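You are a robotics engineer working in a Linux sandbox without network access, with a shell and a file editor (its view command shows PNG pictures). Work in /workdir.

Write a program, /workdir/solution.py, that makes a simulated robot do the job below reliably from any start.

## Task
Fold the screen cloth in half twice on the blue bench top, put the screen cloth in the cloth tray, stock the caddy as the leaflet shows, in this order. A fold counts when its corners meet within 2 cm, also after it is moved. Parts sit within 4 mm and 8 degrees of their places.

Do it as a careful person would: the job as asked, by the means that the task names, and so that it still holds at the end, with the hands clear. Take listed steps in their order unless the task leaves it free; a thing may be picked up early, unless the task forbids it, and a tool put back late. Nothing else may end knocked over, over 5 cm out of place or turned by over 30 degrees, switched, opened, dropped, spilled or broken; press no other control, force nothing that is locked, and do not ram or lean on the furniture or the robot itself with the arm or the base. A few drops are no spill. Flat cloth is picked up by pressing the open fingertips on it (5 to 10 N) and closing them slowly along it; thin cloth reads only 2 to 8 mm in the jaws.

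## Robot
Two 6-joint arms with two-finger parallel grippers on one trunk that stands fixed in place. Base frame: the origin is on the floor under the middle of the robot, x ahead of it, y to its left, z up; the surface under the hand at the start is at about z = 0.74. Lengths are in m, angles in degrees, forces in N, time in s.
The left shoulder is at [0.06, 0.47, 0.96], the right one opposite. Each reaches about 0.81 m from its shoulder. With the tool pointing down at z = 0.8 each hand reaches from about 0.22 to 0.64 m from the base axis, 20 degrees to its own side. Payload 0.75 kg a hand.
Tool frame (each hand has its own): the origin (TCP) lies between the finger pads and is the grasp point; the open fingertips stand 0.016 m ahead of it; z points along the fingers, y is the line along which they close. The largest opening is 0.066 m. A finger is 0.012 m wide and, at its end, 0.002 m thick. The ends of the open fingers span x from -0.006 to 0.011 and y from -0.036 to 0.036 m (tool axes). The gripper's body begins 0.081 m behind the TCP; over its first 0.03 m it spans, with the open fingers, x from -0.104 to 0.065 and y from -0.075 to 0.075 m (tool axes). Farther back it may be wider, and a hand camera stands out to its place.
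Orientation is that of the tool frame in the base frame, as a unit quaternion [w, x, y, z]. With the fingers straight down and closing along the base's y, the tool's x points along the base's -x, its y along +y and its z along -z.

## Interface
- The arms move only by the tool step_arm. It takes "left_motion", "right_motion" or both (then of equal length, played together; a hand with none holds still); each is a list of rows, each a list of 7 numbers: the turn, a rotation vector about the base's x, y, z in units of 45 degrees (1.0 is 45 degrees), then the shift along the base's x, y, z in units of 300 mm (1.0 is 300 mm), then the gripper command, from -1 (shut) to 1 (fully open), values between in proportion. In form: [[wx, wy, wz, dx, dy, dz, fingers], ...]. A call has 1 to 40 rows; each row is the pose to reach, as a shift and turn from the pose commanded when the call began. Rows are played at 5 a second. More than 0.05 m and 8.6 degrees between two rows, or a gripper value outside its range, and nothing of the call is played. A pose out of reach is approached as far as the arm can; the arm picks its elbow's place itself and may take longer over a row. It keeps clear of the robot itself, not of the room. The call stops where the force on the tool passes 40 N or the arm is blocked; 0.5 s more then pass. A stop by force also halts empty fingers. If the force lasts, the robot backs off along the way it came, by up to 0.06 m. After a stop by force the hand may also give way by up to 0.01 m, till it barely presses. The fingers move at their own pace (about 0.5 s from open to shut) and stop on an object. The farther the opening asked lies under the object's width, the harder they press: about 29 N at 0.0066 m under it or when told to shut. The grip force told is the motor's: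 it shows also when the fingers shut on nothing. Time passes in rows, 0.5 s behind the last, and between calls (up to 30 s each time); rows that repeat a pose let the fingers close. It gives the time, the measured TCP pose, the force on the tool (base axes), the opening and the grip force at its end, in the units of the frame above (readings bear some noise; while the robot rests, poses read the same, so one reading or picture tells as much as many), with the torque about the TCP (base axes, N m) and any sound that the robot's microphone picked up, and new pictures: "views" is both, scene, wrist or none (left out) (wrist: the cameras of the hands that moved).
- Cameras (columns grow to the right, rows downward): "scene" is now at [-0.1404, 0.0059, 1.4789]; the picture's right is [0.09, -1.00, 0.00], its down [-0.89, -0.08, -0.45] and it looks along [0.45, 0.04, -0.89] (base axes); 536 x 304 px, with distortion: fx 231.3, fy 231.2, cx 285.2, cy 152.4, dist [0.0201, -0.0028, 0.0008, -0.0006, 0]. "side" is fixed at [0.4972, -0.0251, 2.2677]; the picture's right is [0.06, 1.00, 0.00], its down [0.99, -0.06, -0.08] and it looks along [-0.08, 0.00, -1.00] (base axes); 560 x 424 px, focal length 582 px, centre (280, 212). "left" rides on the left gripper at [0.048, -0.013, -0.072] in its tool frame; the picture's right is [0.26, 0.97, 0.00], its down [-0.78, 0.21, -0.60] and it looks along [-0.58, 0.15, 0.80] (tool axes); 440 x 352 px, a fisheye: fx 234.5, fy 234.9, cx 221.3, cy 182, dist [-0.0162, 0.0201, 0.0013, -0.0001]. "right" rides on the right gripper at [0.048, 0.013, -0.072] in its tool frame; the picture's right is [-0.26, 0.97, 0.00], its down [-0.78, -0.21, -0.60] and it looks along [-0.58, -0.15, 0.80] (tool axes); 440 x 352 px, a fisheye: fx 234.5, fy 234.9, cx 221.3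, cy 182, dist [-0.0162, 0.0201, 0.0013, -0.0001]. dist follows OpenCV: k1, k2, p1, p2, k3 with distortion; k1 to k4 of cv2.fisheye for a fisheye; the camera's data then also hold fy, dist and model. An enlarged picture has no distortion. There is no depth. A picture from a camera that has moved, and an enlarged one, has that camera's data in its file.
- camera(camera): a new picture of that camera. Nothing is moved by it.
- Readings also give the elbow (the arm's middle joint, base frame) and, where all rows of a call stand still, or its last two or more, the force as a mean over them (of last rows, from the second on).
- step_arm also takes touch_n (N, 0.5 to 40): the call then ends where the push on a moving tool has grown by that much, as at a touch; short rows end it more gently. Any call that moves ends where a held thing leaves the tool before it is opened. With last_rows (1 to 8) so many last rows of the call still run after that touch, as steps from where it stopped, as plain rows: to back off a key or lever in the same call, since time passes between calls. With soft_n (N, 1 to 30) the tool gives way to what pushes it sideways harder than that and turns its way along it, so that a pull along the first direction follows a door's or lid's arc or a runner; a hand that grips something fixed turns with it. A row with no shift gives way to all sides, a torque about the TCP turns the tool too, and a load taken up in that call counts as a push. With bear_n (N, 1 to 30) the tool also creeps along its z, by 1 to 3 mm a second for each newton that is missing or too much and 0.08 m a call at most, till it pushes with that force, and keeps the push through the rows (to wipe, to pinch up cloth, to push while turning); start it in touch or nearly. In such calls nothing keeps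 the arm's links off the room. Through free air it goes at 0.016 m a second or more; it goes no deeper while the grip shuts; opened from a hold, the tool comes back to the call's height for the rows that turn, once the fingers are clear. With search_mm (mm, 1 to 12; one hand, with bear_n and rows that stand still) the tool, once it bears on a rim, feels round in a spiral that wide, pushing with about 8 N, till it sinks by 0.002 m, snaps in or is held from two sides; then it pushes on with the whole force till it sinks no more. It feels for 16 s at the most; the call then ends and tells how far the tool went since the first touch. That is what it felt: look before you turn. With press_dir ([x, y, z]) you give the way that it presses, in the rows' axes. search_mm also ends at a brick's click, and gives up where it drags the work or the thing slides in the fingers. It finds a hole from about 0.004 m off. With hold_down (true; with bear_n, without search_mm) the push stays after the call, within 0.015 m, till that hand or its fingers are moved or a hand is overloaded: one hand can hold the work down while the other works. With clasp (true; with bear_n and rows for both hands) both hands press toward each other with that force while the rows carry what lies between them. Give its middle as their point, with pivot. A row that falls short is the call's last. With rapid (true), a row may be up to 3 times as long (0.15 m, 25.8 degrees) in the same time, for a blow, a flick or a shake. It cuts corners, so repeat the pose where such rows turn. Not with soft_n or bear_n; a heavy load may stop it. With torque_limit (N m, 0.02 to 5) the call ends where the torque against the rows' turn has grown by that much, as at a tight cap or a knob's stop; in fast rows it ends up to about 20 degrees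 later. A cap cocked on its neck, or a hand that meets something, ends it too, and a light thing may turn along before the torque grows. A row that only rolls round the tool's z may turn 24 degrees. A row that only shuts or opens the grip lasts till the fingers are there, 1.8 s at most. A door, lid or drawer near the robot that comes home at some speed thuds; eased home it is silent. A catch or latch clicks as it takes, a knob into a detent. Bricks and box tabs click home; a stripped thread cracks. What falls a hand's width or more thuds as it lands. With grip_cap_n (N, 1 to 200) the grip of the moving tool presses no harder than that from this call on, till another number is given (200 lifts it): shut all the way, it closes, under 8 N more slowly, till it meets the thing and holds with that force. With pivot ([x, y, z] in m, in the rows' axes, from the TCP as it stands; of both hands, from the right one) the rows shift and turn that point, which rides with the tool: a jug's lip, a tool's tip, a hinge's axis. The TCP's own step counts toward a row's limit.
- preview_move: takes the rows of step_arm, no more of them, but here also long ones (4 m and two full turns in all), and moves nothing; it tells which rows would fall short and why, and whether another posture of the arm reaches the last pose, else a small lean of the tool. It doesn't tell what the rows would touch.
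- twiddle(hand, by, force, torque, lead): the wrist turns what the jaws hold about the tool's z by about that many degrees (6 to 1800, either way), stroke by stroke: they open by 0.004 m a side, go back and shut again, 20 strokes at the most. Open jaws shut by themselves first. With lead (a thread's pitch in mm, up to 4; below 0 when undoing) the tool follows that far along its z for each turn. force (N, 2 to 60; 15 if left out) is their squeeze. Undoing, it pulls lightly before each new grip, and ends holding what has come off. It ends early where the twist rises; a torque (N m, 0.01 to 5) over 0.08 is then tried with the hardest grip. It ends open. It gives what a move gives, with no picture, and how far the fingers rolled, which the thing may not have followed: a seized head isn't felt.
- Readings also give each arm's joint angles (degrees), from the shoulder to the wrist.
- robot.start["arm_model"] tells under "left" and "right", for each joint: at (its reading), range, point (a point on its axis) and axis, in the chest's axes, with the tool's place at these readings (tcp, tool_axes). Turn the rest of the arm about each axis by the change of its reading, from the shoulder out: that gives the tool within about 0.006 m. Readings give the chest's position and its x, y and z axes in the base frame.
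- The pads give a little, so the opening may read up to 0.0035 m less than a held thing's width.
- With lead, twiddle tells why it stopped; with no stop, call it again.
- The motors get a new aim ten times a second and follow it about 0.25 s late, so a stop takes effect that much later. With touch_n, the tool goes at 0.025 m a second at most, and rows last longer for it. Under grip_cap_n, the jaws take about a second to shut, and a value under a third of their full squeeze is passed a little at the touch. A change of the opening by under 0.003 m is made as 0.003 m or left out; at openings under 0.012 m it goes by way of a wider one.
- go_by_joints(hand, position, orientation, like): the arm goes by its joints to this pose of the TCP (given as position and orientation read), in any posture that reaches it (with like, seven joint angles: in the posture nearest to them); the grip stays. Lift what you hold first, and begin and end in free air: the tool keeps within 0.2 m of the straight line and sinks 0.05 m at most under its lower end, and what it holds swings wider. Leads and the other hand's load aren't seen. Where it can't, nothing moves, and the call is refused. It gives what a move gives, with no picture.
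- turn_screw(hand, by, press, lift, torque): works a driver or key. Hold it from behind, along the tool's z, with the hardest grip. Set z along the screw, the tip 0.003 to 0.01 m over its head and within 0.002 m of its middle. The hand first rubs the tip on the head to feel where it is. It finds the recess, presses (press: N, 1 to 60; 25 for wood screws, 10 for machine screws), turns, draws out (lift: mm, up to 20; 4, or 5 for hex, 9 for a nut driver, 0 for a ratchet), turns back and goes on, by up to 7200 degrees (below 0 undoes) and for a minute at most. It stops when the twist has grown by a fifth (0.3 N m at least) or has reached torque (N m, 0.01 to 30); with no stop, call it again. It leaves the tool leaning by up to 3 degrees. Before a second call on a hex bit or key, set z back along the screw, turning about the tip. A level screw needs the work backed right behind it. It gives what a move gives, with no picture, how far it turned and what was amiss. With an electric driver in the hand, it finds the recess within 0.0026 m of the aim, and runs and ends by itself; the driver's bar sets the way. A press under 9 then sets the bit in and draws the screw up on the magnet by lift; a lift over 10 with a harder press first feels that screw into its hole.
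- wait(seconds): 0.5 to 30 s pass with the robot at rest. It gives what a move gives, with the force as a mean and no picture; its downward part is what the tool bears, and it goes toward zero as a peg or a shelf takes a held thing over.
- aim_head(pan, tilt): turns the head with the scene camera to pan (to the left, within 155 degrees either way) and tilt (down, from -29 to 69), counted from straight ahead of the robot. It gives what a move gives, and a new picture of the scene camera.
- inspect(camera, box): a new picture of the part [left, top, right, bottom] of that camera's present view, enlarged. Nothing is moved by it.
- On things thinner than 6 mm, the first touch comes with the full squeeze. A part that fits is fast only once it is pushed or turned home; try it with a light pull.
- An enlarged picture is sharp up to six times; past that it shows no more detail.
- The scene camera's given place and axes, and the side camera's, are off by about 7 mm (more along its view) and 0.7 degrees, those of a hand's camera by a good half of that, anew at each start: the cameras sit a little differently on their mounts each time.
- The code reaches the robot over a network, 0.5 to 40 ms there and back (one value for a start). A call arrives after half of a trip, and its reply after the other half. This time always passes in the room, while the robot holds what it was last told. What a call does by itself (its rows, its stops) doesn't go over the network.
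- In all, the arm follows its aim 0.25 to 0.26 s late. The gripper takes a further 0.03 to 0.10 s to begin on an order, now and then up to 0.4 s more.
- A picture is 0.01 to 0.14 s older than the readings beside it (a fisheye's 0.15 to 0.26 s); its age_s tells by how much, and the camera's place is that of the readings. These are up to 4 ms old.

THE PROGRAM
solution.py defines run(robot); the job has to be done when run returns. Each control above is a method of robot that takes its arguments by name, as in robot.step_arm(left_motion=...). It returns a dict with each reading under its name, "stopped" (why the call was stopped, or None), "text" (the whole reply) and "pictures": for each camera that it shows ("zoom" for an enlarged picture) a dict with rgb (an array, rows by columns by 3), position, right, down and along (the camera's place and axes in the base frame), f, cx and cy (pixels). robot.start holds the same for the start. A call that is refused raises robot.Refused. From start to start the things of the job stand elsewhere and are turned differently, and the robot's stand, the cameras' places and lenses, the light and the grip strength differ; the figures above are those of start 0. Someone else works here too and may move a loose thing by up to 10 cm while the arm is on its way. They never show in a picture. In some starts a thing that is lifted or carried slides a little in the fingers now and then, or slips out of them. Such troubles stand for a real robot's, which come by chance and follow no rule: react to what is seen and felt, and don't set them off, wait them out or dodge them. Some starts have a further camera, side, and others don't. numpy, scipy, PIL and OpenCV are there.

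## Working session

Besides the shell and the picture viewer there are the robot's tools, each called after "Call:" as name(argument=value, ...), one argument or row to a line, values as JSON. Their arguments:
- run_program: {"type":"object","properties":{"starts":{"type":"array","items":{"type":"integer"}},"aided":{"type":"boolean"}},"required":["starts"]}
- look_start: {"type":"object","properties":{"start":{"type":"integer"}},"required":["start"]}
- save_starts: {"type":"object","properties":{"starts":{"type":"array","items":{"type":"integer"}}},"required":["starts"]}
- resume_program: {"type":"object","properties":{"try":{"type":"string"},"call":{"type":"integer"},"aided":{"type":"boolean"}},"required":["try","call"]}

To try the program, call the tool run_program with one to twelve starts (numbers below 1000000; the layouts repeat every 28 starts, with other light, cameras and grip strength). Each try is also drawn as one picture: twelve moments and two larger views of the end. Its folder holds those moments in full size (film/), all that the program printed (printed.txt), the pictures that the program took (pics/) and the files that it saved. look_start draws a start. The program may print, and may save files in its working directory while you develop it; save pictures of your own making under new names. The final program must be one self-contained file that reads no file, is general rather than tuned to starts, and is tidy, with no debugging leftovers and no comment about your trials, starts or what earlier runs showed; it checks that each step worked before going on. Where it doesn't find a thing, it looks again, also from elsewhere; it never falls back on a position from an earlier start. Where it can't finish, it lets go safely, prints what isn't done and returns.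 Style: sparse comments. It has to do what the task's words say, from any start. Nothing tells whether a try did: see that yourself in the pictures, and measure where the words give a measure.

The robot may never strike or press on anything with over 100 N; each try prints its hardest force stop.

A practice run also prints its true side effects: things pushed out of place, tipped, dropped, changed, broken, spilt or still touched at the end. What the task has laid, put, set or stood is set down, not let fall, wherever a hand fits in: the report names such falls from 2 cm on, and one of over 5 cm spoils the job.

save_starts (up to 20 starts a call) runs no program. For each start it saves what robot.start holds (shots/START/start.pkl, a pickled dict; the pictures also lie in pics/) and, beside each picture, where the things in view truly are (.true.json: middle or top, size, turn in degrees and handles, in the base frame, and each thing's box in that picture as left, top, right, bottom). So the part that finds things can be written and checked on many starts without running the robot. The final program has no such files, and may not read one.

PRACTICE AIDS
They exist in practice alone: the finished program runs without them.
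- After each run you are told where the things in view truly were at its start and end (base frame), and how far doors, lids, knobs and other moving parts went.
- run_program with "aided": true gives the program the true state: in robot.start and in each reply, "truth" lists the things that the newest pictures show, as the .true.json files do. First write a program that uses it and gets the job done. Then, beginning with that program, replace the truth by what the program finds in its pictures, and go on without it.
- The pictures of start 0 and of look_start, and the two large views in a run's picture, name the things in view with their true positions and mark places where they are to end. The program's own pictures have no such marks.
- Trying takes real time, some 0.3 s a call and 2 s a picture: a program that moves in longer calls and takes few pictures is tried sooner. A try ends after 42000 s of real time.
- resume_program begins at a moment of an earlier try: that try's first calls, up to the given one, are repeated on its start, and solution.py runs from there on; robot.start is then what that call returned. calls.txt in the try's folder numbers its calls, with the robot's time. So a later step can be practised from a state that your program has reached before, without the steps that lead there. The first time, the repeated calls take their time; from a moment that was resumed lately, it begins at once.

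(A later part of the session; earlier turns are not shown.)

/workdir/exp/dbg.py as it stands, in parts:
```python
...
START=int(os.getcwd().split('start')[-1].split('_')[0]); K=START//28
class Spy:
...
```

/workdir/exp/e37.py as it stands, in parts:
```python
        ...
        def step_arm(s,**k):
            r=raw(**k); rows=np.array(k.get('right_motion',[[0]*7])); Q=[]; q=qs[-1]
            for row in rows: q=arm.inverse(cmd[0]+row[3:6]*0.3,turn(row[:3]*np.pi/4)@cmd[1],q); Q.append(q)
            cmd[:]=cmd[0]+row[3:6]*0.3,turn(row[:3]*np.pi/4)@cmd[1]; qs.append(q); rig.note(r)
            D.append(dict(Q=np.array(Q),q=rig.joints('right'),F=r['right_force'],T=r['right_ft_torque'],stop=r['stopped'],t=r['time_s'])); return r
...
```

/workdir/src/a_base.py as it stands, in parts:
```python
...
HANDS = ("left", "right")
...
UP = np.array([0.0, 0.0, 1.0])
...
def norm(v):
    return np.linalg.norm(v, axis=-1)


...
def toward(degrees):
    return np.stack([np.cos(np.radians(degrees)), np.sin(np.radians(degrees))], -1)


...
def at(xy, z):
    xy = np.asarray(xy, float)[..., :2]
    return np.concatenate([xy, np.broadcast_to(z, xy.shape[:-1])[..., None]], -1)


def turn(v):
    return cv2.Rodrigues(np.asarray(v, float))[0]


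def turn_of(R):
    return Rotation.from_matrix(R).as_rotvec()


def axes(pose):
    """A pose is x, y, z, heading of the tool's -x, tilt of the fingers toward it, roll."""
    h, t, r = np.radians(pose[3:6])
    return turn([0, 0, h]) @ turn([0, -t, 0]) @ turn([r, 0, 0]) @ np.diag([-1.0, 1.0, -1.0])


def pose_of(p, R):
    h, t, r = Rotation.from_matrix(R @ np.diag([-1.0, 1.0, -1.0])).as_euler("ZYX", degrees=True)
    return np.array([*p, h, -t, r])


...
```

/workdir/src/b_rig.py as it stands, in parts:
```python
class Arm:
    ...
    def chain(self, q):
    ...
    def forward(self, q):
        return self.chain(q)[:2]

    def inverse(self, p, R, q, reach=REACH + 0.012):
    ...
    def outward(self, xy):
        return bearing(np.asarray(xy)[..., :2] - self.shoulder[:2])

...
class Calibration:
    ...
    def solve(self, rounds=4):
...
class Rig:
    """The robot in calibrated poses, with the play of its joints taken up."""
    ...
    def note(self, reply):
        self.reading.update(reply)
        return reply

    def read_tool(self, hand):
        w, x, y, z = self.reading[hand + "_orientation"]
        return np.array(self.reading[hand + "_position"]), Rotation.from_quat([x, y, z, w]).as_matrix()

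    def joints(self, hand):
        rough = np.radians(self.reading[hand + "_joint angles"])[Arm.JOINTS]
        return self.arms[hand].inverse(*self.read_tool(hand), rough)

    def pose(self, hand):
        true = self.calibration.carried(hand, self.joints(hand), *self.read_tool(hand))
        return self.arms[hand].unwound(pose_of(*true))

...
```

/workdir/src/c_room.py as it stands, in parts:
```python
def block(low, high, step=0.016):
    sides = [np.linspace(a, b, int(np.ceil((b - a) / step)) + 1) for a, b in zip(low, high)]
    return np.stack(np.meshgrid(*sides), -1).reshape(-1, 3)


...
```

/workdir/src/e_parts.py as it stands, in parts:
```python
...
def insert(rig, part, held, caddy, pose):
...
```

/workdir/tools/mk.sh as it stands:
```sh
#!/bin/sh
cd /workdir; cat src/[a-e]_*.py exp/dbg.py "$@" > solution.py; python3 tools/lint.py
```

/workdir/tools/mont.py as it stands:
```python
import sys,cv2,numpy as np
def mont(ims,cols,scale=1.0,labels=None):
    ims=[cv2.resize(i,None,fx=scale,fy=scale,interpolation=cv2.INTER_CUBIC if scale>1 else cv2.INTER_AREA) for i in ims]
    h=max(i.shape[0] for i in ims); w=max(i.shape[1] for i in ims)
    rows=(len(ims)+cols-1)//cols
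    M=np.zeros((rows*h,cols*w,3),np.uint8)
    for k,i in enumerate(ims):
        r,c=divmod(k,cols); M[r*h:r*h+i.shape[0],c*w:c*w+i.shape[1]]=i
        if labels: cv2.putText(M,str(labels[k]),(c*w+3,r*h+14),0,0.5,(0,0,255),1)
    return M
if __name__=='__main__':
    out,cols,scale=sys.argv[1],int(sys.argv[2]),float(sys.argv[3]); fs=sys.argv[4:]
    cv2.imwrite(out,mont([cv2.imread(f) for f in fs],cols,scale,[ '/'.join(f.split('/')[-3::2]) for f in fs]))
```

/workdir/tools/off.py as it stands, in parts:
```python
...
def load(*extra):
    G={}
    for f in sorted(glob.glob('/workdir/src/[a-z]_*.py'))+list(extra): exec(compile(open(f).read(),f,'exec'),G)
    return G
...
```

```bash
cd /workdir
cat > exp/e38.py <<'E'
def run(robot):
    rig=Rig(Spy(robot)); rng=np.random.default_rng(START); D=[]
    C={h:rig.read_tool(h) for h in HANDS}
    def go(goals,pace=0.035,rest=1):
        n=int(max(max(norm(p-C[h][0])/pace,norm(turn_of(R@C[h][1].T))/np.radians(7)) for h,(p,R) in goals.items()))+1
        f=np.r_[np.arange(1,n+1)/n,[1]*rest]
        m={h+'_motion':[[*(turn_of(R@C[h][1].T)*k/(np.pi/4)).tolist(),*((p-C[h][0])*k/0.3).tolist(),1.0] for k in f] for h,(p,R) in goals.items()}
        r=rig.note(rig.robot.step_arm(**m)); C.update(goals)
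        D.append({h:dict(cmd=C[h],q=rig.joints(h),tool=rig.read_tool(h),F=r[h+'_force'],n=n,rest=rest,text=r['text'] if r['stopped'] or 'short' in r['text'] else '') for h in HANDS})
    D.append({h:dict(cmd=C[h],q=rig.joints(h),tool=rig.read_tool(h),F=0,n=0,rest=0,text='') for h in HANDS})
    go({'left':(np.array([.33,.3,1.0]),axes([0,0,0,0,0,0])),'right':(np.array([.33,-.3,1.0]),axes([0,0,0,0,0,0]))})
    for i in range(16):
        G={}
        for h,s in zip(HANDS,(1,-1)):
            a=rig.arms[h]
            while True:
                xy=np.array([rng.uniform(.27,.68),s*rng.uniform(.14,.6)]); pose=np.array([*xy,rng.uniform(.9,.97),a.outward(xy)+rng.uniform(-60,60),rng.uniform(-5,35),0])
                w=pose[:3]-axes(pose)[:,2]*.2-a.shoulder
                if norm(w)<.565 and norm(w[:2])>.2: break
            G[h]=pose
        go({h:(p[:3],axes(p)) for h,p in G.items()},rest=int(rng.integers(1,3)))
        for j in range(9):
            size=rng.choice([.003,.006,.012,.02])
            g={}
            for h in HANDS:
                d=rng.normal(size=3)*size; p=C[h][0]+d; p=G[h][:3]+np.clip(p-G[h][:3],-.022,.022)
                g[h]=(p,turn(rng.normal(size=3)*size*.5)@C[h][1])
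            go(g,pace=rng.choice([.004,.008,.02]),rest=int(rng.integers(0,3)))
    pickle.dump(dict(D=D,start={k:v for k,v in robot.start.items() if k not in('pictures','truth')}),open('d.pkl','wb'))
E
tools/mk.sh exp/e38.py; cat tools/off.py
```

```text
UNDEFINED note in see_standing 925
UNDEFINED note in pick 934
UNDEFINED note in insert 968
import sys,pickle,glob,time; sys.path.insert(0,'/workdir/tools')
from tab2 import truth
def load(*extra):
    G={}
    for f in sorted(glob.glob('/workdir/src/[a-z]_*.py'))+list(extra): exec(compile(open(f).read(),f,'exec'),G)
    return G
class Rb:
    def __init__(s,n): s.start=pickle.load(open(f'/workdir/shots/{n}/start.pkl','rb'))
def views(G,run,start):
    K=pickle.load(open(f'/workdir/runs/{run}_start{start}/keep.pkl','rb'))
    for k in K.values():
        v=G['View'].__new__(G['View']); v.__dict__.update(k['view']); v.rgb=v.rgb.astype('float32'); v.likeness={}; k['view']=v
    return K
```

Call:
run_program(
  starts=[0,8,29,35],
  aided=true,
)

```text
start 0: the program ran to its end; ended at 245 s after 161 calls; force stops 0; side effects: none; picture: runs/046_start0/film.png
truly, at the start (base frame, m): screen cloth middle [0.464, 0.05, 0.741], its own corners [[0.311, 0.196, 0.741], [0.317, -0.102, 0.741], [0.616, -0.091, 0.742], [0.608, 0.198, 0.741]], 100% lying open; blue bench top top [0.585, 0.025, 0.74], turned -90.0 degrees; cloth tray inside top [0.435, 0.36, 0.744], turned -90.0 degrees; cleaning caddy middle [0.556, -0.33, 0.754], turned -74.0 degrees; solvent bottle middle [0.334, -0.441, 0.793], turned -14.0 degrees; screen spray middle [0.368, -0.203, 0.794], turned -9.0 degrees; finger cot tube middle [0.37, -0.274, 0.775], turned 73.0 degrees; air blower middle [0.42, -0.138, 0.794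], turned -169.0 degrees; swab tube middle [0.404, -0.399, 0.783], turned 125.0 degrees; lens brush middle [0.353, -0.151, 0.78], turned 36.0 degrees; inspection torch middle [0.257, -0.43, 0.782], turned -157.0 degrees; sticker tub middle [0.292, -0.259, 0.769], turned 70.0 degrees
truly, at the end (base frame, m): screen cloth middle [0.464, 0.05, 0.741], its own corners [[0.311, 0.196, 0.741], [0.317, -0.102, 0.741], [0.616, -0.091, 0.742], [0.608, 0.198, 0.741]], 100% lying open; blue bench top top [0.585, 0.025, 0.74], turned -90.0 degrees; cloth tray inside top [0.435, 0.36, 0.744], turned -90.0 degrees; cleaning caddy middle [0.556, -0.33, 0.754], turned -74.0 degrees; solvent bottle middle [0.334, -0.441, 0.793], turned -14.0 degrees; screen spray middle [0.368, -0.203, 0.794], turned -9.0 degrees; finger cot tube middle [0.37, -0.274, 0.775], turned 73.0 degrees; air blower middle [0.42, -0.138, 0.794], turned -169.0 degrees; swab tube middle [0.404, -0.399, 0.783], turned 125.0 degrees; lens brush middle [0.353, -0.151, 0.78], turned 36.0 degrees; inspection torch middle [0.257, -0.43, 0.782], turned -157.0 degrees; sticker tub middle [0.292, -0.259, 0.769], turned 70.0 degrees; cloth tray middle [0.435, 0.36, 0.752], turned -90.0 degrees; leaflet middle [0.813, -0.264, 0.873], turned -88.0 degrees; sticky notes middle [0.865, -0.545, 0.745], turned -84.0 degrees

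start 8: the program ran to its end; ended at 229 s after 161 calls; force stops 0; side effects: none; picture: runs/046_start8/film.png
truly, at the start (base frame, m): screen cloth middle [0.482, 0.098, 0.741], its own corners [[0.336, 0.251, 0.741], [0.329, -0.047, 0.741], [0.627, -0.049, 0.742], [0.632, 0.239, 0.741]], 99% lying open; blue bench top top [0.585, 0.075, 0.74], turned -90.0 degrees; cloth tray inside top [0.435, 0.41, 0.744], turned -90.0 degrees; cleaning caddy middle [0.576, -0.251, 0.754], turned -91.0 degrees; solvent bottle middle [0.423, -0.086, 0.793], turned 175.0 degrees; screen spray middle [0.421, -0.44, 0.794], turned -120.0 degrees; finger cot tube middle [0.366, -0.113, 0.775], turned -19.0 degrees; air blower middle [0.34, -0.398, 0.794], turned -88.0 degrees; swab tube middle [0.439, -0.245, 0.783], turned -105.0 degrees; lens brush middle [0.369, -0.183, 0.78], turned 39.0 degrees; inspection torch middle [0.273, -0.37, 0.782], turned 85.0 degrees; sticker tub middle [0.299, -0.183, 0.769], turned -180.0 degrees; cloth tray middle [0.435, 0.41, 0.752], turned -90.0 degrees
truly, at the end (base frame, m): screen cloth middle [0.482, 0.098, 0.741], its own corners [[0.336, 0.251, 0.741], [0.329, -0.047, 0.741], [0.627, -0.049, 0.742], [0.632, 0.239, 0.741]], 99% lying open; blue bench top top [0.585, 0.075, 0.74], turned -90.0 degrees; cloth tray inside top [0.435, 0.41, 0.744], turned -90.0 degrees; cleaning caddy middle [0.576, -0.251, 0.754], turned -91.0 degrees; solvent bottle middle [0.423, -0.086, 0.793], turned 175.0 degrees; screen spray middle [0.421, -0.44, 0.794], turned -120.0 degrees; finger cot tube middle [0.366, -0.113, 0.775], turned -19.0 degrees; air blower middle [0.34, -0.398, 0.794], turned -88.0 degrees; swab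 tube middle [0.439, -0.245, 0.783], turned -105.0 degrees; lens brush middle [0.369, -0.183, 0.78], turned 39.0 degrees; inspection torch middle [0.273, -0.37, 0.782], turned 85.0 degrees; sticker tub middle [0.299, -0.183, 0.769], turned -180.0 degrees; cloth tray middle [0.435, 0.41, 0.752], turned -90.0 degrees; red lead middle [0.392, -0.865, 0.742]

start 29: the program ran to its end; ended at 247 s after 161 calls; force stops 0; side effects: none; picture: runs/046_start29/film.png
truly, at the start (base frame, m): screen cloth middle [0.454, 0.068, 0.741], its own corners [[0.282, 0.191, 0.741], [0.33, -0.103, 0.741], [0.624, -0.05, 0.742], [0.576, 0.234, 0.741]], 100% lying open; blue bench top top [0.585, 0.025, 0.74], turned -90.0 degrees; cloth tray inside top [0.435, 0.36, 0.744], turned -90.0 degrees; cleaning caddy middle [0.59, -0.249, 0.754], turned -90.0 degrees; solvent bottle middle [0.393, -0.485, 0.793], turned -72.0 degrees; screen spray middle [0.276, -0.143, 0.794], turned -8.0 degrees; finger cot tube middle [0.443, -0.179, 0.775], turned 6.0 degrees; air blower middle [0.414, -0.249, 0.794], turned -133.0 degrees; swab tube middle [0.472, -0.348, 0.783], turned 159.0 degrees; lens brush middle [0.32, -0.318, 0.78], turned 58.0 degrees; inspection torch middle [0.305, -0.407, 0.782], turned 4.0 degrees; sticker tub middle [0.323, -0.252, 0.769], turned -159.0 degrees; cloth tray middle [0.435, 0.36, 0.752], turned -90.0 degrees; leaflet middle [0.777, -0.223, 0.873], turned -90.0 degrees
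truly, at the end (base frame, m): screen cloth middle [0.454, 0.068, 0.741], its own corners [[0.282, 0.191, 0.741], [0.33, -0.103, 0.741], [0.624, -0.05, 0.742], [0.576, 0.234, 0.741]], 100% lying open; blue bench top top [0.585, 0.025, 0.74], turned -90.0 degrees; cloth tray inside top [0.435, 0.36, 0.744], turned -90.0 degrees; cleaning caddy middle [0.59, -0.249, 0.754], turned -90.0 degrees; solvent bottle middle [0.393, -0.485, 0.793], turned -72.0 degrees; screen spray middle [0.276, -0.143, 0.794], turned -8.0 degrees; finger cot tube middle [0.443, -0.179, 0.775], turned 6.0 degrees; air blower middle [0.414, -0.249, 0.794], turned -133.0 degrees; swab tube middle [0.472, -0.348, 0.783], turned 159.0 degrees; lens brush middle [0.32, -0.318, 0.78], turned 58.0 degrees; inspection torch middle [0.305, -0.407, 0.782], turned 4.0 degrees; sticker tub middle [0.323, -0.252, 0.769], turned -159.0 degrees; cloth tray middle [0.435, 0.36, 0.752], turned -90.0 degrees; leaflet middle [0.777, -0.223, 0.873], turned -90.0 degrees; pack of surface wipes middle [0.855, 0.225, 0.766], turned -93.0 degrees

start 35: the program ran to its end; ended at 236 s after 161 calls; force stops 0; side effects: none; picture: runs/046_start35/film.png
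truly, at the start (base frame, m): screen cloth middle [0.418, 0.014, 0.741], its own corners [[0.25, 0.142, 0.741], [0.289, -0.153, 0.741], [0.584, -0.109, 0.742], [0.545, 0.177, 0.741]], 100% lying open; blue bench top top [0.535, -0.025, 0.74], turned -90.0 degrees; cloth tray inside top [0.385, 0.31, 0.744], turned -90.0 degrees; cleaning caddy middle [0.491, -0.402, 0.754], turned -100.0 degrees; solvent bottle middle [0.251, -0.336, 0.793], turned -157.0 degrees; screen spray middle [0.341, -0.402, 0.794], turned 72.0 degrees; finger cot tube middle [0.331, -0.223, 0.775], turned -139.0 degrees; air blower middle [0.351, -0.326, 0.794], turned -103.0 degrees; swab tube middle [0.206, -0.4, 0.783], turned 161.0 degrees; lens brush middle [0.498, -0.223, 0.78], turned -71.0 degrees; inspection torch middle [0.243, -0.488, 0.782], turned -122.0 degrees; sticker tub middle [0.27, -0.187, 0.769], turned 3.0 degrees; cloth tray middle [0.385, 0.31, 0.752], turned -90.0 degrees
truly, at the end (base frame, m): screen cloth middle [0.418, 0.014, 0.741], its own corners [[0.25, 0.142, 0.741], [0.289, -0.153, 0.741], [0.584, -0.109, 0.742], [0.545, 0.177, 0.741]], 100% lying open; blue bench top top [0.535, -0.025, 0.74], turned -90.0 degrees; cloth tray inside top [0.385, 0.31, 0.744], turned -90.0 degrees; cleaning caddy middle [0.491, -0.402, 0.754], turned -100.0 degrees; solvent bottle middle [0.251, -0.336, 0.793], turned -157.0 degrees; screen spray middle [0.341, -0.402, 0.794], turned 72.0 degrees; finger cot tube middle [0.331, -0.223, 0.775], turned -139.0 degrees; air blower middle [0.351, -0.326, 0.794], turned -103.0 degrees; swab tube middle [0.206, -0.4, 0.783], turned 161.0 degrees; lens brush middle [0.498, -0.223, 0.78], turned -71.0 degrees; inspection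 torch middle [0.243, -0.488, 0.782], turned -122.0 degrees; sticker tub middle [0.27, -0.187, 0.769], turned 3.0 degrees; cloth tray middle [0.385, 0.31, 0.752], turned -90.0 degrees; pack of surface wipes middle [0.805, 0.175, 0.766], turned -93.0 degrees; box of nitrile gloves middle [0.795, 0.445, 0.773], turned -88.0 degrees; leaflet middle [0.755, -0.314, 0.873], turned -88.0 degrees
```

```bash
cd /workdir && cat > tools/an46.py <<'E'
import sys; sys.path.insert(0,'/workdir/tools')
from off import *; G=load(); globals().update(G)
np.set_printoptions(precision=2,suppress=True,linewidth=200)
def data(s,h):
    d=pickle.load(open(f'/workdir/runs/046_start{s}/d.pkl','rb')); a=Arm(d['start'],h); out=[]; last=None
    for r in d['D']:
        r=r[h]; qc=a.inverse(*r['cmd'],r['q'],0.7); p,R,pts,dirs=a.chain(r['q'])
        tq=np.array([[np.cross(c-pts[j],-UP)@dirs[j]*(j<k) for c,k in((pts[2],2),(pts[4],3),(p,6),(pts[4]+R[:,0]*.2,6))] for j in range(6)])
        if last is not None: out.append(dict(u=np.degrees(qc-r['q']),dq=np.degrees(r['q']-last[0]),dc=np.degrees(qc-last[1]),tq=tq,n=r['n'],rest=r['rest'],text=r['text'],q=r['q'],qc=qc,F=r['F'],reach=norm(pts[4,:2]-a.shoulder[:2])))
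        last=r['q'],qc
    return a,out
if __name__=='__main__':
    a,o=data(0,'right')
    for r in o[:42]: print(r['n'],r['rest'],'dc',r['dc'],'dq',r['dq'],'u',r['u'],'%.2f'%r['reach'],r['text'][-60:])
E
python tools/an46.py
```

```text
8 1 dc [ -3.15 -10.89   9.62   0.11   0.63  -3.06] dq [-3.12 -9.88  9.19  0.26  0.49 -3.07] u [-0.02 -1.01  0.42 -0.15  0.14  0.01] 0.32 
13 1 dc [-28.38  33.64 -30.81   5.03 -34.96 -41.33] dq [-28.33  32.54 -29.82   5.67 -34.43 -41.83] u [-0.07  0.09 -0.57 -0.79 -0.38  0.51] 0.48 
3 1 dc [ 1.13 -1.76 -1.49 -1.46  3.92  2.53] dq [ 0.76  0.03 -1.02 -1.18  2.9   2.07] u [ 0.3  -1.7  -1.04 -1.07  0.63  0.96] 0.48 
1 2 dc [-0.09 -0.29  0.23  0.03  0.12  0.03] dq [ 0.   -0.01 -0.12 -0.02  0.24  0.02] u [ 0.21 -1.98 -0.69 -1.02  0.51  0.97] 0.48 
5 2 dc [-1.38  1.54 -2.78  2.68  2.39 -2.88] dq [-1.39  0.01 -2.57  2.95  2.59 -3.05] u [ 0.21 -0.46 -0.9  -1.29  0.32  1.14] 0.48 
3 2 dc [-0.34 -1.23  2.4   0.04 -0.83 -0.41] dq [-0.28 -0.01  1.27 -0.03 -0.41 -0.1 ] u [ 0.15 -1.67  0.23 -1.22 -0.1   0.83] 0.48 
4 1 dc [ 0.61  0.93 -0.69 -0.09 -0.55  0.79] dq [ 0.49 -0.03  0.05 -0.28 -0.56  0.69] u [ 0.27 -0.71 -0.51 -1.03 -0.1   0.94] 0.48 
1 0 dc [ 1.4   3.15 -6.8  -1.79  4.48  2.66] dq [ 1.31  2.07 -6.22 -1.63  4.08  2.36] u [ 0.36  0.37 -1.09 -1.19  0.31  1.24] 0.49 
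5 1 dc [-3.2  -6.02  9.93  2.61 -3.75 -3.96] dq [-2.84 -3.4   8.36  2.03 -2.97 -3.29] u [ 0.   -2.25  0.47 -0.6  -0.47  0.58] 0.48 
1 1 dc [ 0.08  0.03 -0.09 -0.11  0.18  0.08] dq [-0.01  0.    0.01  0.01 -0.02 -0.02] u [ 0.1  -2.23  0.37 -0.72 -0.27  0.67] 0.48 
2 0 dc [-0.97 -0.6   1.    0.45 -0.48 -1.09] dq [-0.94 -0.51  0.95  0.73 -0.46 -1.12] u [ 0.07 -2.32  0.41 -0.99 -0.29  0.71] 0.47 
21 1 dc [ 10.01 -10.31  13.81 -16.27  18.11  60.63] dq [ 10.08 -11.27  14.09 -17.36  17.48  61.18] u [ 0.01 -1.36  0.13  0.1   0.34  0.16] 0.42 
6 2 dc [-1.06  3.52 -5.39 -0.31  1.52 -1.22] dq [-0.87  1.46 -4.14 -0.4   1.3  -0.74] u [-0.18  0.69 -1.12  0.18  0.57 -0.32] 0.43 
5 2 dc [ 1.45 -0.05  0.16 -0.23 -0.18  1.28] dq [ 1.31  0.24 -0.28 -0.27  0.01  0.77] u [-0.03  0.4  -0.68  0.22  0.38  0.19] 0.43 
1 0 dc [ 1.09 -0.75  3.42 -0.43 -2.46  1.82] dq [ 1.02  0.09  2.57 -0.38 -2.01  2.  ] u [ 0.03 -0.44  0.17  0.18 -0.07  0.  ] 0.43 
4 1 dc [-1.5  -5.53  5.33  0.27 -0.22 -2.15] dq [-1.32 -4.57  5.53  0.39 -0.69 -2.17] u [-0.14 -1.4  -0.03  0.06  0.4   0.02] 0.40 
4 0 dc [ 1.13  1.96 -1.56 -0.3  -0.63  1.52] dq [ 0.9   0.   -0.87 -0.53 -0.2   1.55] u [ 0.09  0.56 -0.72  0.28 -0.03 -0.01] 0.40 
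3 0 dc [-0.58 -1.93 -0.91  0.18  2.4  -0.92] dq [-0.35  0.05 -1.1   0.4   2.19 -0.8 ] u [-0.13 -1.42 -0.52  0.05  0.17 -0.14] 0.41 
6 2 dc [-2.5  -2.67  2.36  0.84 -0.55 -2.27] dq [-2.35 -2.69  1.75  0.62 -0.63 -2.44] u [-0.29 -1.4   0.09  0.27  0.25  0.02] 0.39 
1 0 dc [-0.13  0.99 -1.11  0.24  0.05 -0.1 ] dq [-0.18 -0.01 -0.33  0.35  0.17  0.03] u [-0.24 -0.4  -0.69  0.16  0.13 -0.1 ] 0.39 
1 1 dc [-0.66 -0.03 -0.17 -0.05  0.07 -0.49] dq [-0.8  -0.07  0.03  0.07 -0.17 -0.7 ] u [-0.11 -0.36 -0.89  0.05  0.37  0.11] 0.39 
10 2 dc [-11.21  26.47 -28.5   20.08  -2.18 -86.2 ] dq [-11.32  26.31 -29.4   20.76  -0.94 -86.29] u [ 0.01 -0.21  0.01 -0.64 -0.87  0.2 ] 0.51 
1 0 dc [ 0.23 -1.05  1.36 -0.13 -0.32  0.23] dq [-0.04 -0.07  0.34  0.03 -0.01  0.07] u [ 0.27 -1.19  1.04 -0.79 -1.18  0.35] 0.51 
1 2 dc [-0.05  0.1   0.19  0.04 -0.25 -0.08] dq [ 0.05 -0.02  0.47 -0.02 -0.36  0.08] u [ 0.17 -1.06  0.75 -0.73 -1.07  0.18] 0.51 
1 0 dc [ 0.23 -0.73  1.07 -0.06 -0.47  0.13] dq [-0.02  0.    0.75  0.11 -0.23 -0.16] u [ 0.42 -1.79  1.07 -0.9  -1.31  0.47] 0.51 
1 0 dc [-0.1   0.76 -1.75 -0.19  1.01  0.34] dq [ 0.08  0.01 -0.67 -0.14  0.5   0.13] u [ 0.25 -1.04 -0.01 -0.95 -0.81  0.68] 0.51 
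2 0 dc [-0.13 -0.89  1.56  0.21 -0.59 -0.16] dq [-0.02 -0.05  0.89  0.1  -0.58 -0.09] u [ 0.14 -1.89  0.66 -0.84 -0.82  0.6 ] 0.51 
2 1 dc [ -2.61   4.09 -10.62   0.59   6.66  -0.96] dq [ -2.76   2.62 -10.16   0.72   6.72  -0.9 ] u [ 0.29 -0.42  0.21 -0.98 -0.87  0.54] 0.53 
2 1 dc [ 1.9   2.59 -2.16 -0.64 -0.45  1.71] dq [ 1.72  2.46 -2.14 -0.57 -0.51  1.65] u [ 0.47 -0.3   0.18 -1.05 -0.82  0.61] 0.54 
1 2 dc [-0.22 -0.58  1.6   0.15 -0.9  -0.4 ] dq [-0.01  0.04  0.82 -0.1  -0.54  0.02] u [ 0.25 -0.91  0.96 -0.81 -1.18  0.2 ] 0.54 
1 1 dc [-0.05  0.42 -1.14 -0.22  0.86  0.27] dq [-0.1  -0.02  0.12  0.03 -0.07 -0.12] u [ 0.3  -0.46 -0.29 -1.06 -0.25  0.59] 0.54 
9 1 dc [ 14.43 -18.09  25.05 -11.53   7.36   7.39] dq [ 14.09 -16.69  24.12 -11.42   7.72   7.19] u [ 0.64 -1.87  0.63 -1.17 -0.61  0.79] 0.46 
3 2 dc [ 0.17 -2.73  1.69 -0.18  1.77  0.51] dq [ 0.27 -2.65  1.54 -0.17  1.42  0.33] u [ 0.54 -1.96  0.78 -1.19 -0.27  0.98] 0.45 
1 0 dc [ 0.26  0.48 -1.19  0.19  0.76  0.11] dq [ 0.25  0.04 -0.09  0.    0.75  0.36] u [ 0.55 -1.51 -0.31 -1.   -0.26  0.72] 0.45 
5 2 dc [-0.66  0.63  2.31 -0.41 -2.18 -0.5 ] dq [-0.44 -0.04  1.32 -0.17 -1.77 -0.37] u [ 0.33 -0.85  0.67 -1.24 -0.67  0.6 ] 0.45 
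7 2 dc [-0.01 -0.28  1.26 -0.93 -1.11  0.32] dq [-0.15 -0.09  1.22 -1.11 -0.98  0.12] u [ 0.46 -1.04  0.72 -1.05 -0.79  0.8 ] 0.45 
3 1 dc [ 1.25  1.06 -1.07  0.04 -0.08  1.44] dq [ 1.19  0.06 -0.39 -0.02  0.11  1.04] u [ 0.53 -0.03  0.05 -1.   -0.98  1.2 ] 0.45 
1 2 dc [-0.81  0.37 -0.46  0.01 -0.06 -0.84] dq [-0.53  0.26 -0.49  0.02  0.   -0.28] u [ 0.25  0.08  0.08 -1.01 -1.04  0.64] 0.45 
10 2 dc [ 1.6   2.97 -2.14 -0.09 -0.67  1.96] dq [ 1.31  2.8  -1.86 -0.15 -1.08  1.61] u [ 0.55  0.25 -0.2  -0.95 -0.63  0.99] 0.46 
3 0 dc [-0.46 -1.1   1.76  0.08 -0.79 -0.78] dq [-0.16 -0.05  0.88  0.09 -0.7  -0.06] u [ 0.24 -0.8   0.68 -0.97 -0.72  0.28] 0.46 
3 1 dc [-0.29  0.72 -1.15  0.02  0.23 -0.01] dq [-0.39  0.05 -0.33  0.14  0.07 -0.29] u [ 0.35 -0.13 -0.14 -1.08 -0.56  0.56] 0.46 
14 2 dc [-21.77   3.36  -2.9    1.73  -1.9   70.76] dq [-21.13   2.63  -2.01   0.56  -2.99  71.12] u [-0.29  0.6  -1.03  0.09  0.52  0.2 ] 0.47 
```

```bash
cd /workdir && cat > tools/an46b.py <<'E'
import sys; sys.path.insert(0,'/workdir/tools')
from an46 import *
for s in (0,8,29,35):
  for h in HANDS:
    a,o=data(s,h); A=[];b=[];J=[];big=[]
    for r in o:
        p,R,pts,dirs=a.chain(r['qc']); Ji=np.linalg.inv(np.c_[np.cross(dirs,p-pts),dirs].T)
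        off=np.degrees(Ji@np.block([[np.eye(3)*1e-3,np.zeros((3,3))],[np.zeros((3,3)),R*np.pi/180]]))
        for j in range(6):
            if abs(r['dq'][j])>0.4:
                row=np.zeros(6+6*4); row[:6]=off[j]; sg=np.sign(r['dq'][j])
                t=[0,r['tq'][1,1],r['tq'][2,1],r['tq'][3,2],r['tq'][4,2],r['tq'][5,3]][j]
                row[6+4*j:10+4*j]=[0,t,sg,sg*abs(t)]; A.append(row); b.append(r['u'][j]); J.append(j); big.append(np.abs(r['dc']).max()>13)
    A,b,J,big=map(np.array,(A,b,J,big)); m=~big
    x=np.linalg.solve(A[m].T@A[m]+1e-4*np.eye(30),A[m].T@b[m]); e=b-A@x
    print(s,h,'off',x[:6],'rms',np.array([e[m&(J==j)].std() for j in range(6)]),'big',np.array([np.sqrt((e[big&(J==j)]**2).mean()) for j in range(6)]))
    print('   ',' | '.join(str(r) for r in x[6:].reshape(6,4)[:,1:]))
E
python tools/an46b.py
```

```text
0 left off [ -0.2   -1.41 -10.25  -1.12   0.6    0.11] rms [0.13 0.14 0.17 0.19 0.19 0.27] big [0.15 0.42 0.32 0.2  0.31 0.22]
    [0.   0.18 0.  ] | [-2.7   0.34  1.89] | [-1.51  0.6  -0.82] | [-0.76  0.1  -0.75] | [-0.71  0.21  0.28] | [-3.3   0.16 -2.89]
0 right off [-1.63 -0.3  -6.83  0.68  1.    0.01] rms [0.1  0.16 0.21 0.17 0.23 0.22] big [0.16 0.51 0.4  0.24 0.2  0.29]
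    [0.   0.12 0.  ] | [-2.98  0.17  2.16] | [-1.53  0.38  0.37] | [-4.9   0.04  0.29] | [-1.55  0.23 -0.36] | [10.77  0.12  4.88]
8 left off [ -0.23   0.87 -12.73  -1.24   0.72   0.1 ] rms [0.15 0.12 0.16 0.29 0.17 0.36] big [0.24 0.48 0.37 0.43 0.36 0.51]
    [0.   0.16 0.  ] | [-3.07  0.37  1.85] | [-0.99  0.11  0.92] | [-0.78  0.07  1.22] | [-0.63  0.18  0.79] | [ -3.26   0.2  -13.34]
8 right off [ 0.35 -0.2  -6.83  0.7   0.88 -0.04] rms [0.11 0.14 0.16 0.16 0.22 0.24] big [0.14 0.89 0.46 0.15 0.34 0.19]
    [0.   0.21 0.  ] | [-2.94  0.21  1.91] | [-1.26 -0.08  1.95] | [-2.72  0.01  2.93] | [-0.62  0.23  1.04] | [-0.15  0.16  8.29]
29 left off [ -0.03  -0.06 -11.13  -1.14   0.81   0.06] rms [0.12 0.15 0.22 0.17 0.22 0.25] big [0.12 0.72 0.43 0.14 0.39 0.21]
    [0.   0.19 0.  ] | [-2.82  0.21  1.75] | [-1.32 -0.04  1.56] | [-1.21  0.16 -0.9 ] | [-1.46  0.16  1.52] | [-9.36  0.19 -7.24]
29 right off [-0.15 -0.22 -8.01  0.68  0.93 -0.09] rms [0.13 0.13 0.19 0.27 0.21 0.28] big [0.13 0.72 0.52 0.15 0.33 0.19]
    [0.   0.19 0.  ] | [-3.03  0.4   1.72] | [-1.38  1.37 -3.12] | [-1.18  0.05  2.1 ] | [-0.51  0.25 -1.54] | [-5.26  0.2  -5.56]
35 left off [ -0.3    0.35 -14.66  -1.51   0.96   0.04] rms [0.15 0.16 0.22 0.22 0.22 0.31] big [0.25 0.51 0.47 0.17 0.29 0.34]
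    [0.   0.17 0.  ] | [-3.21  0.44  1.64] | [-0.95  0.39  0.14] | [-2.48  0.02  2.09] | [-1.04  0.2   0.1 ] | [9.63 0.11 6.3 ]
35 right off [-0.13 -0.19 -4.96  0.58  0.77 -0.05] rms [0.15 0.15 0.24 0.24 0.22 0.32] big [0.23 0.64 0.53 0.17 0.54 0.25]
    [0.   0.18 0.  ] | [-2.93  0.47  1.46] | [-1.17  0.39  0.37] | [-1.06  0.08 -0.09] | [-0.66  0.26 -0.88] | [-1.83  0.1   9.95]
```

```bash
cd /workdir
python -c "
import pickle
k=pickle.load(open('runs/045_start0/k_p0_05.pkl','rb')); print(k['truth']['screen spray']); print(k['truth']['cleaning caddy'])"
cd runs/045_start0; python ../../tools/mont.py /workdir/v/m.png 4 1.0 s_p0_0{3,4,5,6}.png s_p4_0{3,4,5,6}.png s_p7_0{3,4,5,6}.png
```

```text
{'name': 'screen spray', 'centre': [0.573, -0.293, 0.828], 'size': [0.032, 0.032, 0.108], 'yaw': -51.0, 'tilt': 0, 'foot_top_z': [0.774, 0.882]}
{'name': 'cleaning caddy', 'centre': [0.556, -0.33, 0.754], 'size': [0.24, 0.125, 0.028], 'yaw': -74.0, 'tilt': 0, 'foot_top_z': [0.74, 0.768]}
```

View /workdir/v/m.png

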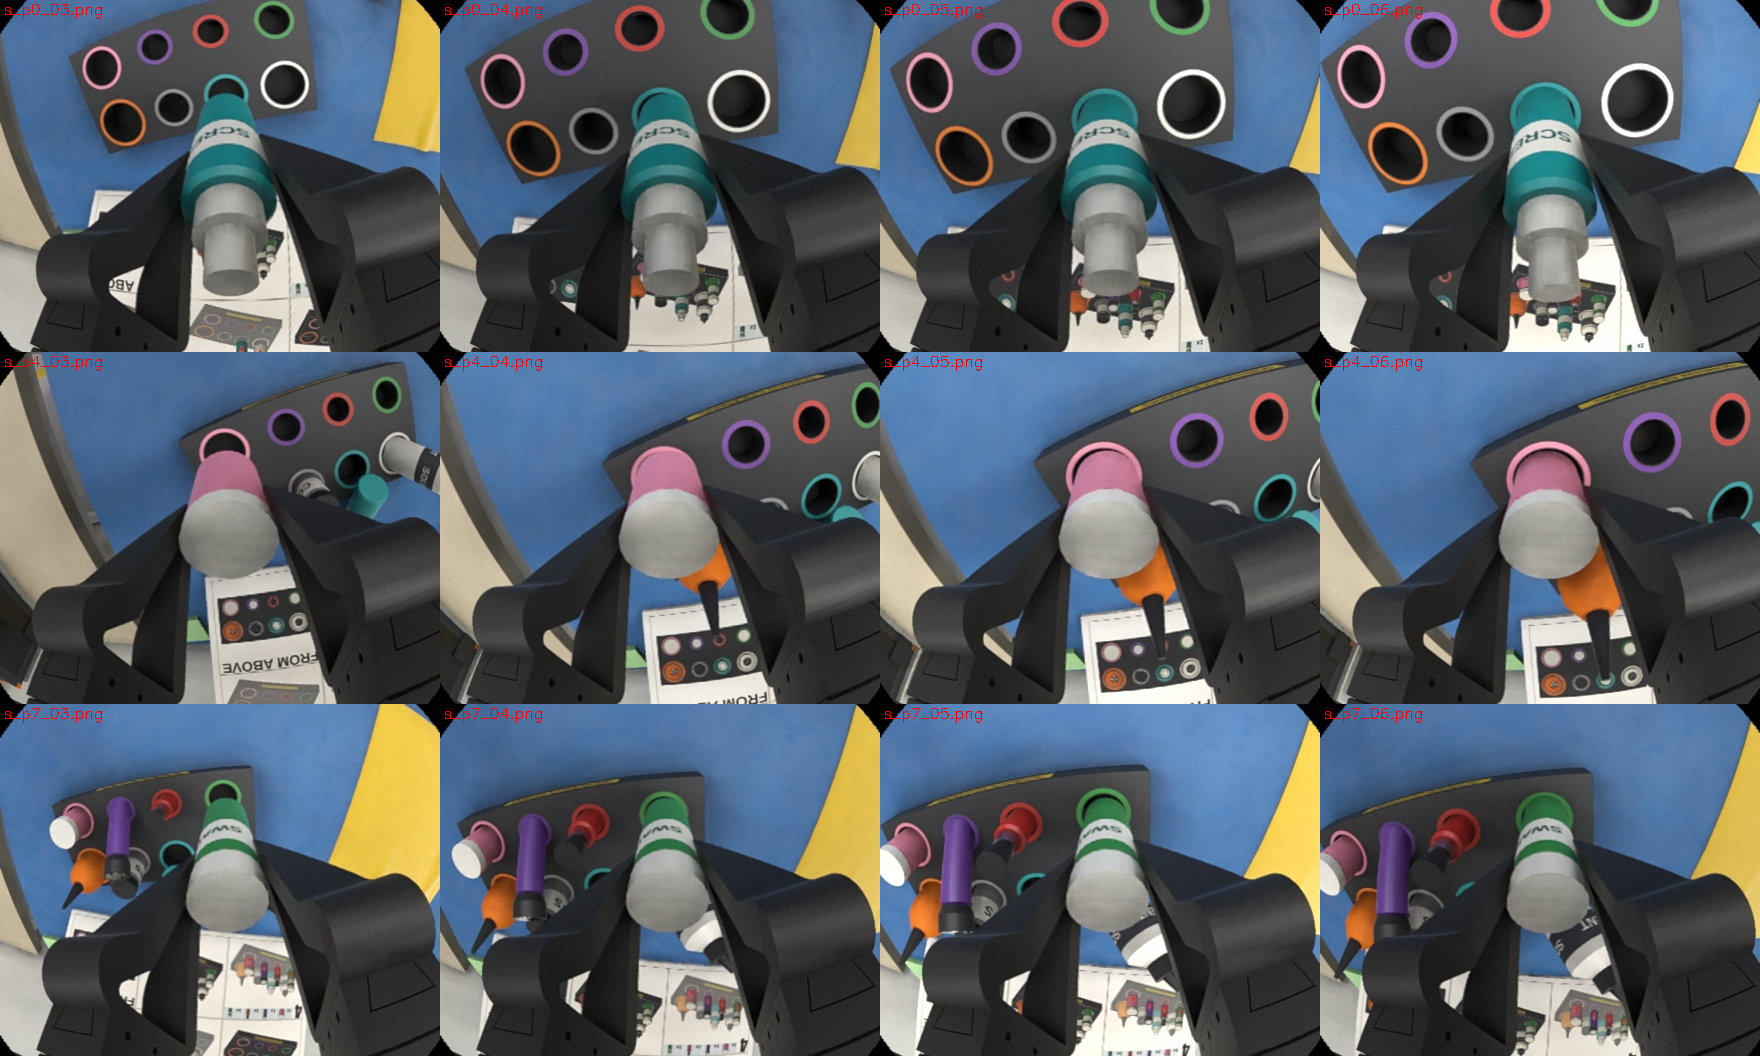

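```bash
cd /workdir && cat > tools/an46c.py <<'E'
import sys; sys.path.insert(0,'/workdir/tools')
from an46 import *
def model(x,r):
    t=np.array([0,r['tq'][1,1],r['tq'][2,1],r['tq'][3,2],r['tq'][4,2],0])
    return x[:6]*t, x[6:12]+x[12:18]*abs(t)
S=[]
for s in (0,8,29,35):
  for h in HANDS:
    a,o=data(s,h)
    for r in o:
        p,R,pts,dirs=a.chain(r['qc']); Jm=np.c_[np.cross(dirs,p-pts),dirs].T; Ji=np.linalg.inv(Jm)
        r['off']=np.degrees(Ji@np.block([[np.eye(3)*1e-3,np.zeros((3,3))],[np.zeros((3,3)),R*np.pi/180]]))
        way=at(toward(a.outward(p)),0); r['Jf']=np.array([way,np.cross(UP,way),UP])@np.cross(dirs,p+R[:,2]*.05-pts).T*np.pi/180*1000
        r['big']=np.abs(r['dc']).max()>13
    S.append(o)
def pred(x,off,r):
    g,f=model(x,r); u=r['u']-r['off']@off; # cmd - q_new
    free=u+r['dq']  # cmd - q_old
    return np.clip(free,g-f,g+f)-u   # q_true - q_pred
def res(z):
    return np.concatenate([pred(z[:18],z[18+6*i:24+6*i],r)*[1,1,1,.4,.6,.3] for i,o in enumerate(S) for r in o if not r['big']])
z0=np.r_[0,-3,-1.2,-1,-1,0, .17,.35,.3,.1,.2,.15, 0,1.7,.4,0,0,0,np.tile([0,0,-8,0,.8,0],8)]
z=least_squares(lambda z:np.r_[res(z),1e-2*(z-z0)],z0,max_nfev=8).x; print(z[:18].reshape(3,6)); print(z[18:].reshape(8,6))
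E=[(r['Jf']@pred(z[:18],z[18+6*i:24+6*i],r),pred(z[:18],z[18+6*i:24+6*i],r),r['n'],r['rest'],r['big'],np.abs(r['dc'][:3]).max()/r['n']) for i,o in enumerate(S) for r in o]
e,ej,n,rest,big,v=map(np.array,zip(*E)); rms=lambda a:np.sqrt((a**2).mean(0))
for name,m in [('big',big)]+[('rest%d'%k,~big&(rest==k)) for k in range(3)]+[('slow',~big&(v<.5)),('mid',~big&(v>.5)&(v<1.2)),('fast',~big&(v>1.2))]: print(name,m.sum(),'mean',e[m].mean(0),'rms',rms(e[m]),rms(ej[m]))
print('lag1',[np.corrcoef(ej[1:,j][~big[1:]&~big[:-1]],ej[:-1,j][~big[1:]&~big[:-1]])[0,1].round(2) for j in range(6)])
pickle.dump((S,z),open('/tmp/s46.pkl','wb'))
E
time python tools/an46c.py
```

```text
[[ 0.   -3.   -1.27 -2.19 -0.94  0.  ]
 [ 0.18  0.33  0.21  0.16  0.23  0.21]
 [ 0.    1.82  0.84  0.06  0.28  0.  ]]
[[ -0.05  -1.48 -10.68  -1.13   0.68   0.07]
 [ -1.25  -0.24  -6.56   0.7    0.92  -0.04]
 [ -0.63   0.97 -12.89  -1.25   0.76   0.09]
 [  0.36  -0.18  -6.83   0.72   0.88  -0.06]
 [  0.04  -0.01 -11.47  -1.17   0.85   0.02]
 [ -0.14  -0.23  -7.91   0.67   0.94  -0.07]
 [ -0.73   0.5  -14.68  -1.52   0.99   0.1 ]
 [ -0.14  -0.24  -5.27   0.55   0.8   -0.04]]
big 137 mean [-0.2   0.03  0.83] rms [1.76 1.02 3.36] [0.19 0.6  0.43 0.23 0.37 0.3 ]
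rest0 345 mean [0.11 0.05 0.1 ] rms [0.76 0.62 0.83] [0.12 0.12 0.19 0.17 0.2  0.25]
rest1 425 mean [-0.07  0.04 -0.05] rms [0.78 0.65 0.93] [0.12 0.12 0.18 0.19 0.18 0.26]
rest2 381 mean [0.01 0.   0.  ] rms [0.76 0.67 0.92] [0.12 0.12 0.17 0.19 0.19 0.25]
slow 361 mean [ 0.01  0.01 -0.02] rms [0.7  0.62 0.81] [0.11 0.11 0.16 0.17 0.17 0.24]
mid 490 mean [0.03 0.05 0.05] rms [0.79 0.64 0.93] [0.12 0.11 0.18 0.19 0.19 0.27]
fast 300 mean [-0.03  0.03 -0.02] rms [0.8  0.69 0.96] [0.13 0.15 0.21 0.19 0.21 0.26]
lag1 [np.float64(0.21), np.float64(0.17), np.float64(0.12), np.float64(0.01), np.float64(0.08), np.float64(0.14)]
real	0m9.511s
user	0m10.384s
sys	0m0.082s
```

```bash
cd /workdir && cat > tools/an46d.py <<'E'
import sys; sys.path.insert(0,'/workdir/tools')
from an46 import *
S,z=pickle.load(open('/tmp/s46.pkl','rb'))
def model(x,r):
    tq=r['tq']; t=tq[:,1]+x[18]*(tq[:,2]-tq[:,1]); t[3:]=x[18]*tq[3:,2]; t[1]+=x[19]*tq[1,0]
    return x[:6]*t, x[6:12]+x[12:18]*abs(t)
def pred(x,off,r):
    g,f=model(x,r); u=r['u']-r['off']@off; free=u+r['dq']
    return np.clip(free,g-f,g+f)-u
def res(z):
    return np.concatenate([np.r_[r['Jf']@(e:=pred(z[:20],z[20+6*i:26+6*i],r)),e*2] for i,o in enumerate(S) for r in o if not r['big']])
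z0=np.r_[z[:3],-3,-3,0,z[6:18],.3,0,z[18:]]
sol=least_squares(lambda z:np.r_[res(z),1e-1*(z-z0)],z0,max_nfev=10); z=sol.x; print(z[:18].reshape(3,6),z[18:20]); print(z[20:].reshape(8,6))
print(res(z).reshape(-1,9).std(0))
i=0
for s in (0,8,29,35):
  for h in HANDS:
    d=pickle.load(open(f'/workdir/runs/046_start{s}/d.pkl','rb')); a=Arm(d['start'],h); r=d['D'][0][h]; p,R,pts,dirs=a.chain(r['q'])
    off=z[20+6*i:26+6*i]; i+=1
    qc=a.inverse(r['cmd'][0]-off[:3]*1e-3,r['cmd'][1]@turn(-np.radians(off[3:])),r['q'],.7)
    tq=np.array([[np.cross(c-pts[j],-UP)@dirs[j]*(j<k) for c,k in((pts[2],2),(pts[4],3),(p,6),(pts[4]+R[:,0]*.2,6))] for j in range(6)])
    g,f=model(z,dict(tq=tq)); print(s,h,np.degrees(qc-r['q']),'g',g,'f',f, pose_of(*a.forward(qc))[3:])
E
time python tools/an46d.py
```

```text
[[ 0.   -2.72 -1.29 -8.95 -4.7  -0.  ]
 [ 0.17  0.38  0.16  0.12  0.22  0.2 ]
 [-0.    1.54  0.96  0.03 -0.4  -0.  ]] [0.25 0.18]
[[ -0.18  -1.42 -10.58  -1.08   0.68   0.01]
 [ -1.26  -0.19  -6.37   0.69   0.89  -0.03]
 [ -0.87   0.82 -12.55  -1.22   0.7    0.09]
 [  0.18  -0.08  -6.57   0.71   0.84  -0.07]
 [ -0.08   0.08 -11.4   -1.17   0.85   0.02]
 [ -0.21  -0.26  -7.71   0.66   0.92  -0.07]
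 [ -0.8    0.41 -14.4   -1.51   0.94   0.11]
 [ -0.28  -0.24  -5.05   0.57   0.77  -0.05]]
[0.75 0.61 0.87 0.24 0.24 0.36 0.37 0.39 0.51]
0 left [-0.06 -1.   -0.41 -0.09  0.13 -0.06] g [ 0.   -1.42 -0.38  0.    0.    0.  ] f [0.17 1.19 0.44 0.12 0.22 0.2 ] [-0.1   0.33 -0.51]
0 right [-0.11 -0.78 -0.25  0.05 -0.09 -0.09] g [ 0.   -1.06 -0.37 -0.    0.    0.  ] f [0.17 0.98 0.44 0.12 0.22 0.2 ] [0.08 0.43 0.23]
8 left [-0.07 -1.08 -0.52  0.11  0.2   0.02] g [ 0.   -1.52 -0.38 -0.    0.    0.  ] f [0.17 1.24 0.44 0.12 0.22 0.2 ] [-0.02  0.36 -0.54]
8 right [ 0.02 -0.73 -0.36  0.02 -0.01  0.08] g [ 0.   -1.03 -0.39 -0.    0.    0.  ] f [0.17 0.96 0.44 0.12 0.22 0.2 ] [-0.07  0.38  0.26]
29 left [ 0.   -1.11 -0.36 -0.01  0.02  0.02] g [ 0.   -1.44 -0.38 -0.    0.    0.  ] f [0.17 1.19 0.44 0.12 0.22 0.2 ] [ 0.02  0.4  -0.48]
29 right [ 0.01 -0.79 -0.38 -0.    0.05  0.08] g [ 0.   -1.18 -0.38  0.    0.    0.  ] f [0.17 1.05 0.44 0.12 0.22 0.2 ] [0.05 0.35 0.31]
35 left [-0.04  0.73 -4.41 -0.03  1.9   0.07] g [ 0.   -1.69 -0.37  0.    0.    0.  ] f [0.17 1.33 0.44 0.12 0.22 0.2 ] [-0.    0.37 -0.71]
35 right [-0.06 -0.62 -0.3   0.12 -0.03 -0.02] g [ 0.   -0.89 -0.38 -0.    0.    0.  ] f [0.17 0.88 0.44 0.12 0.22 0.2 ] [0.07 0.31 0.11]
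real	0m14.462s
user	0m16.345s
sys	0m0.092s
```

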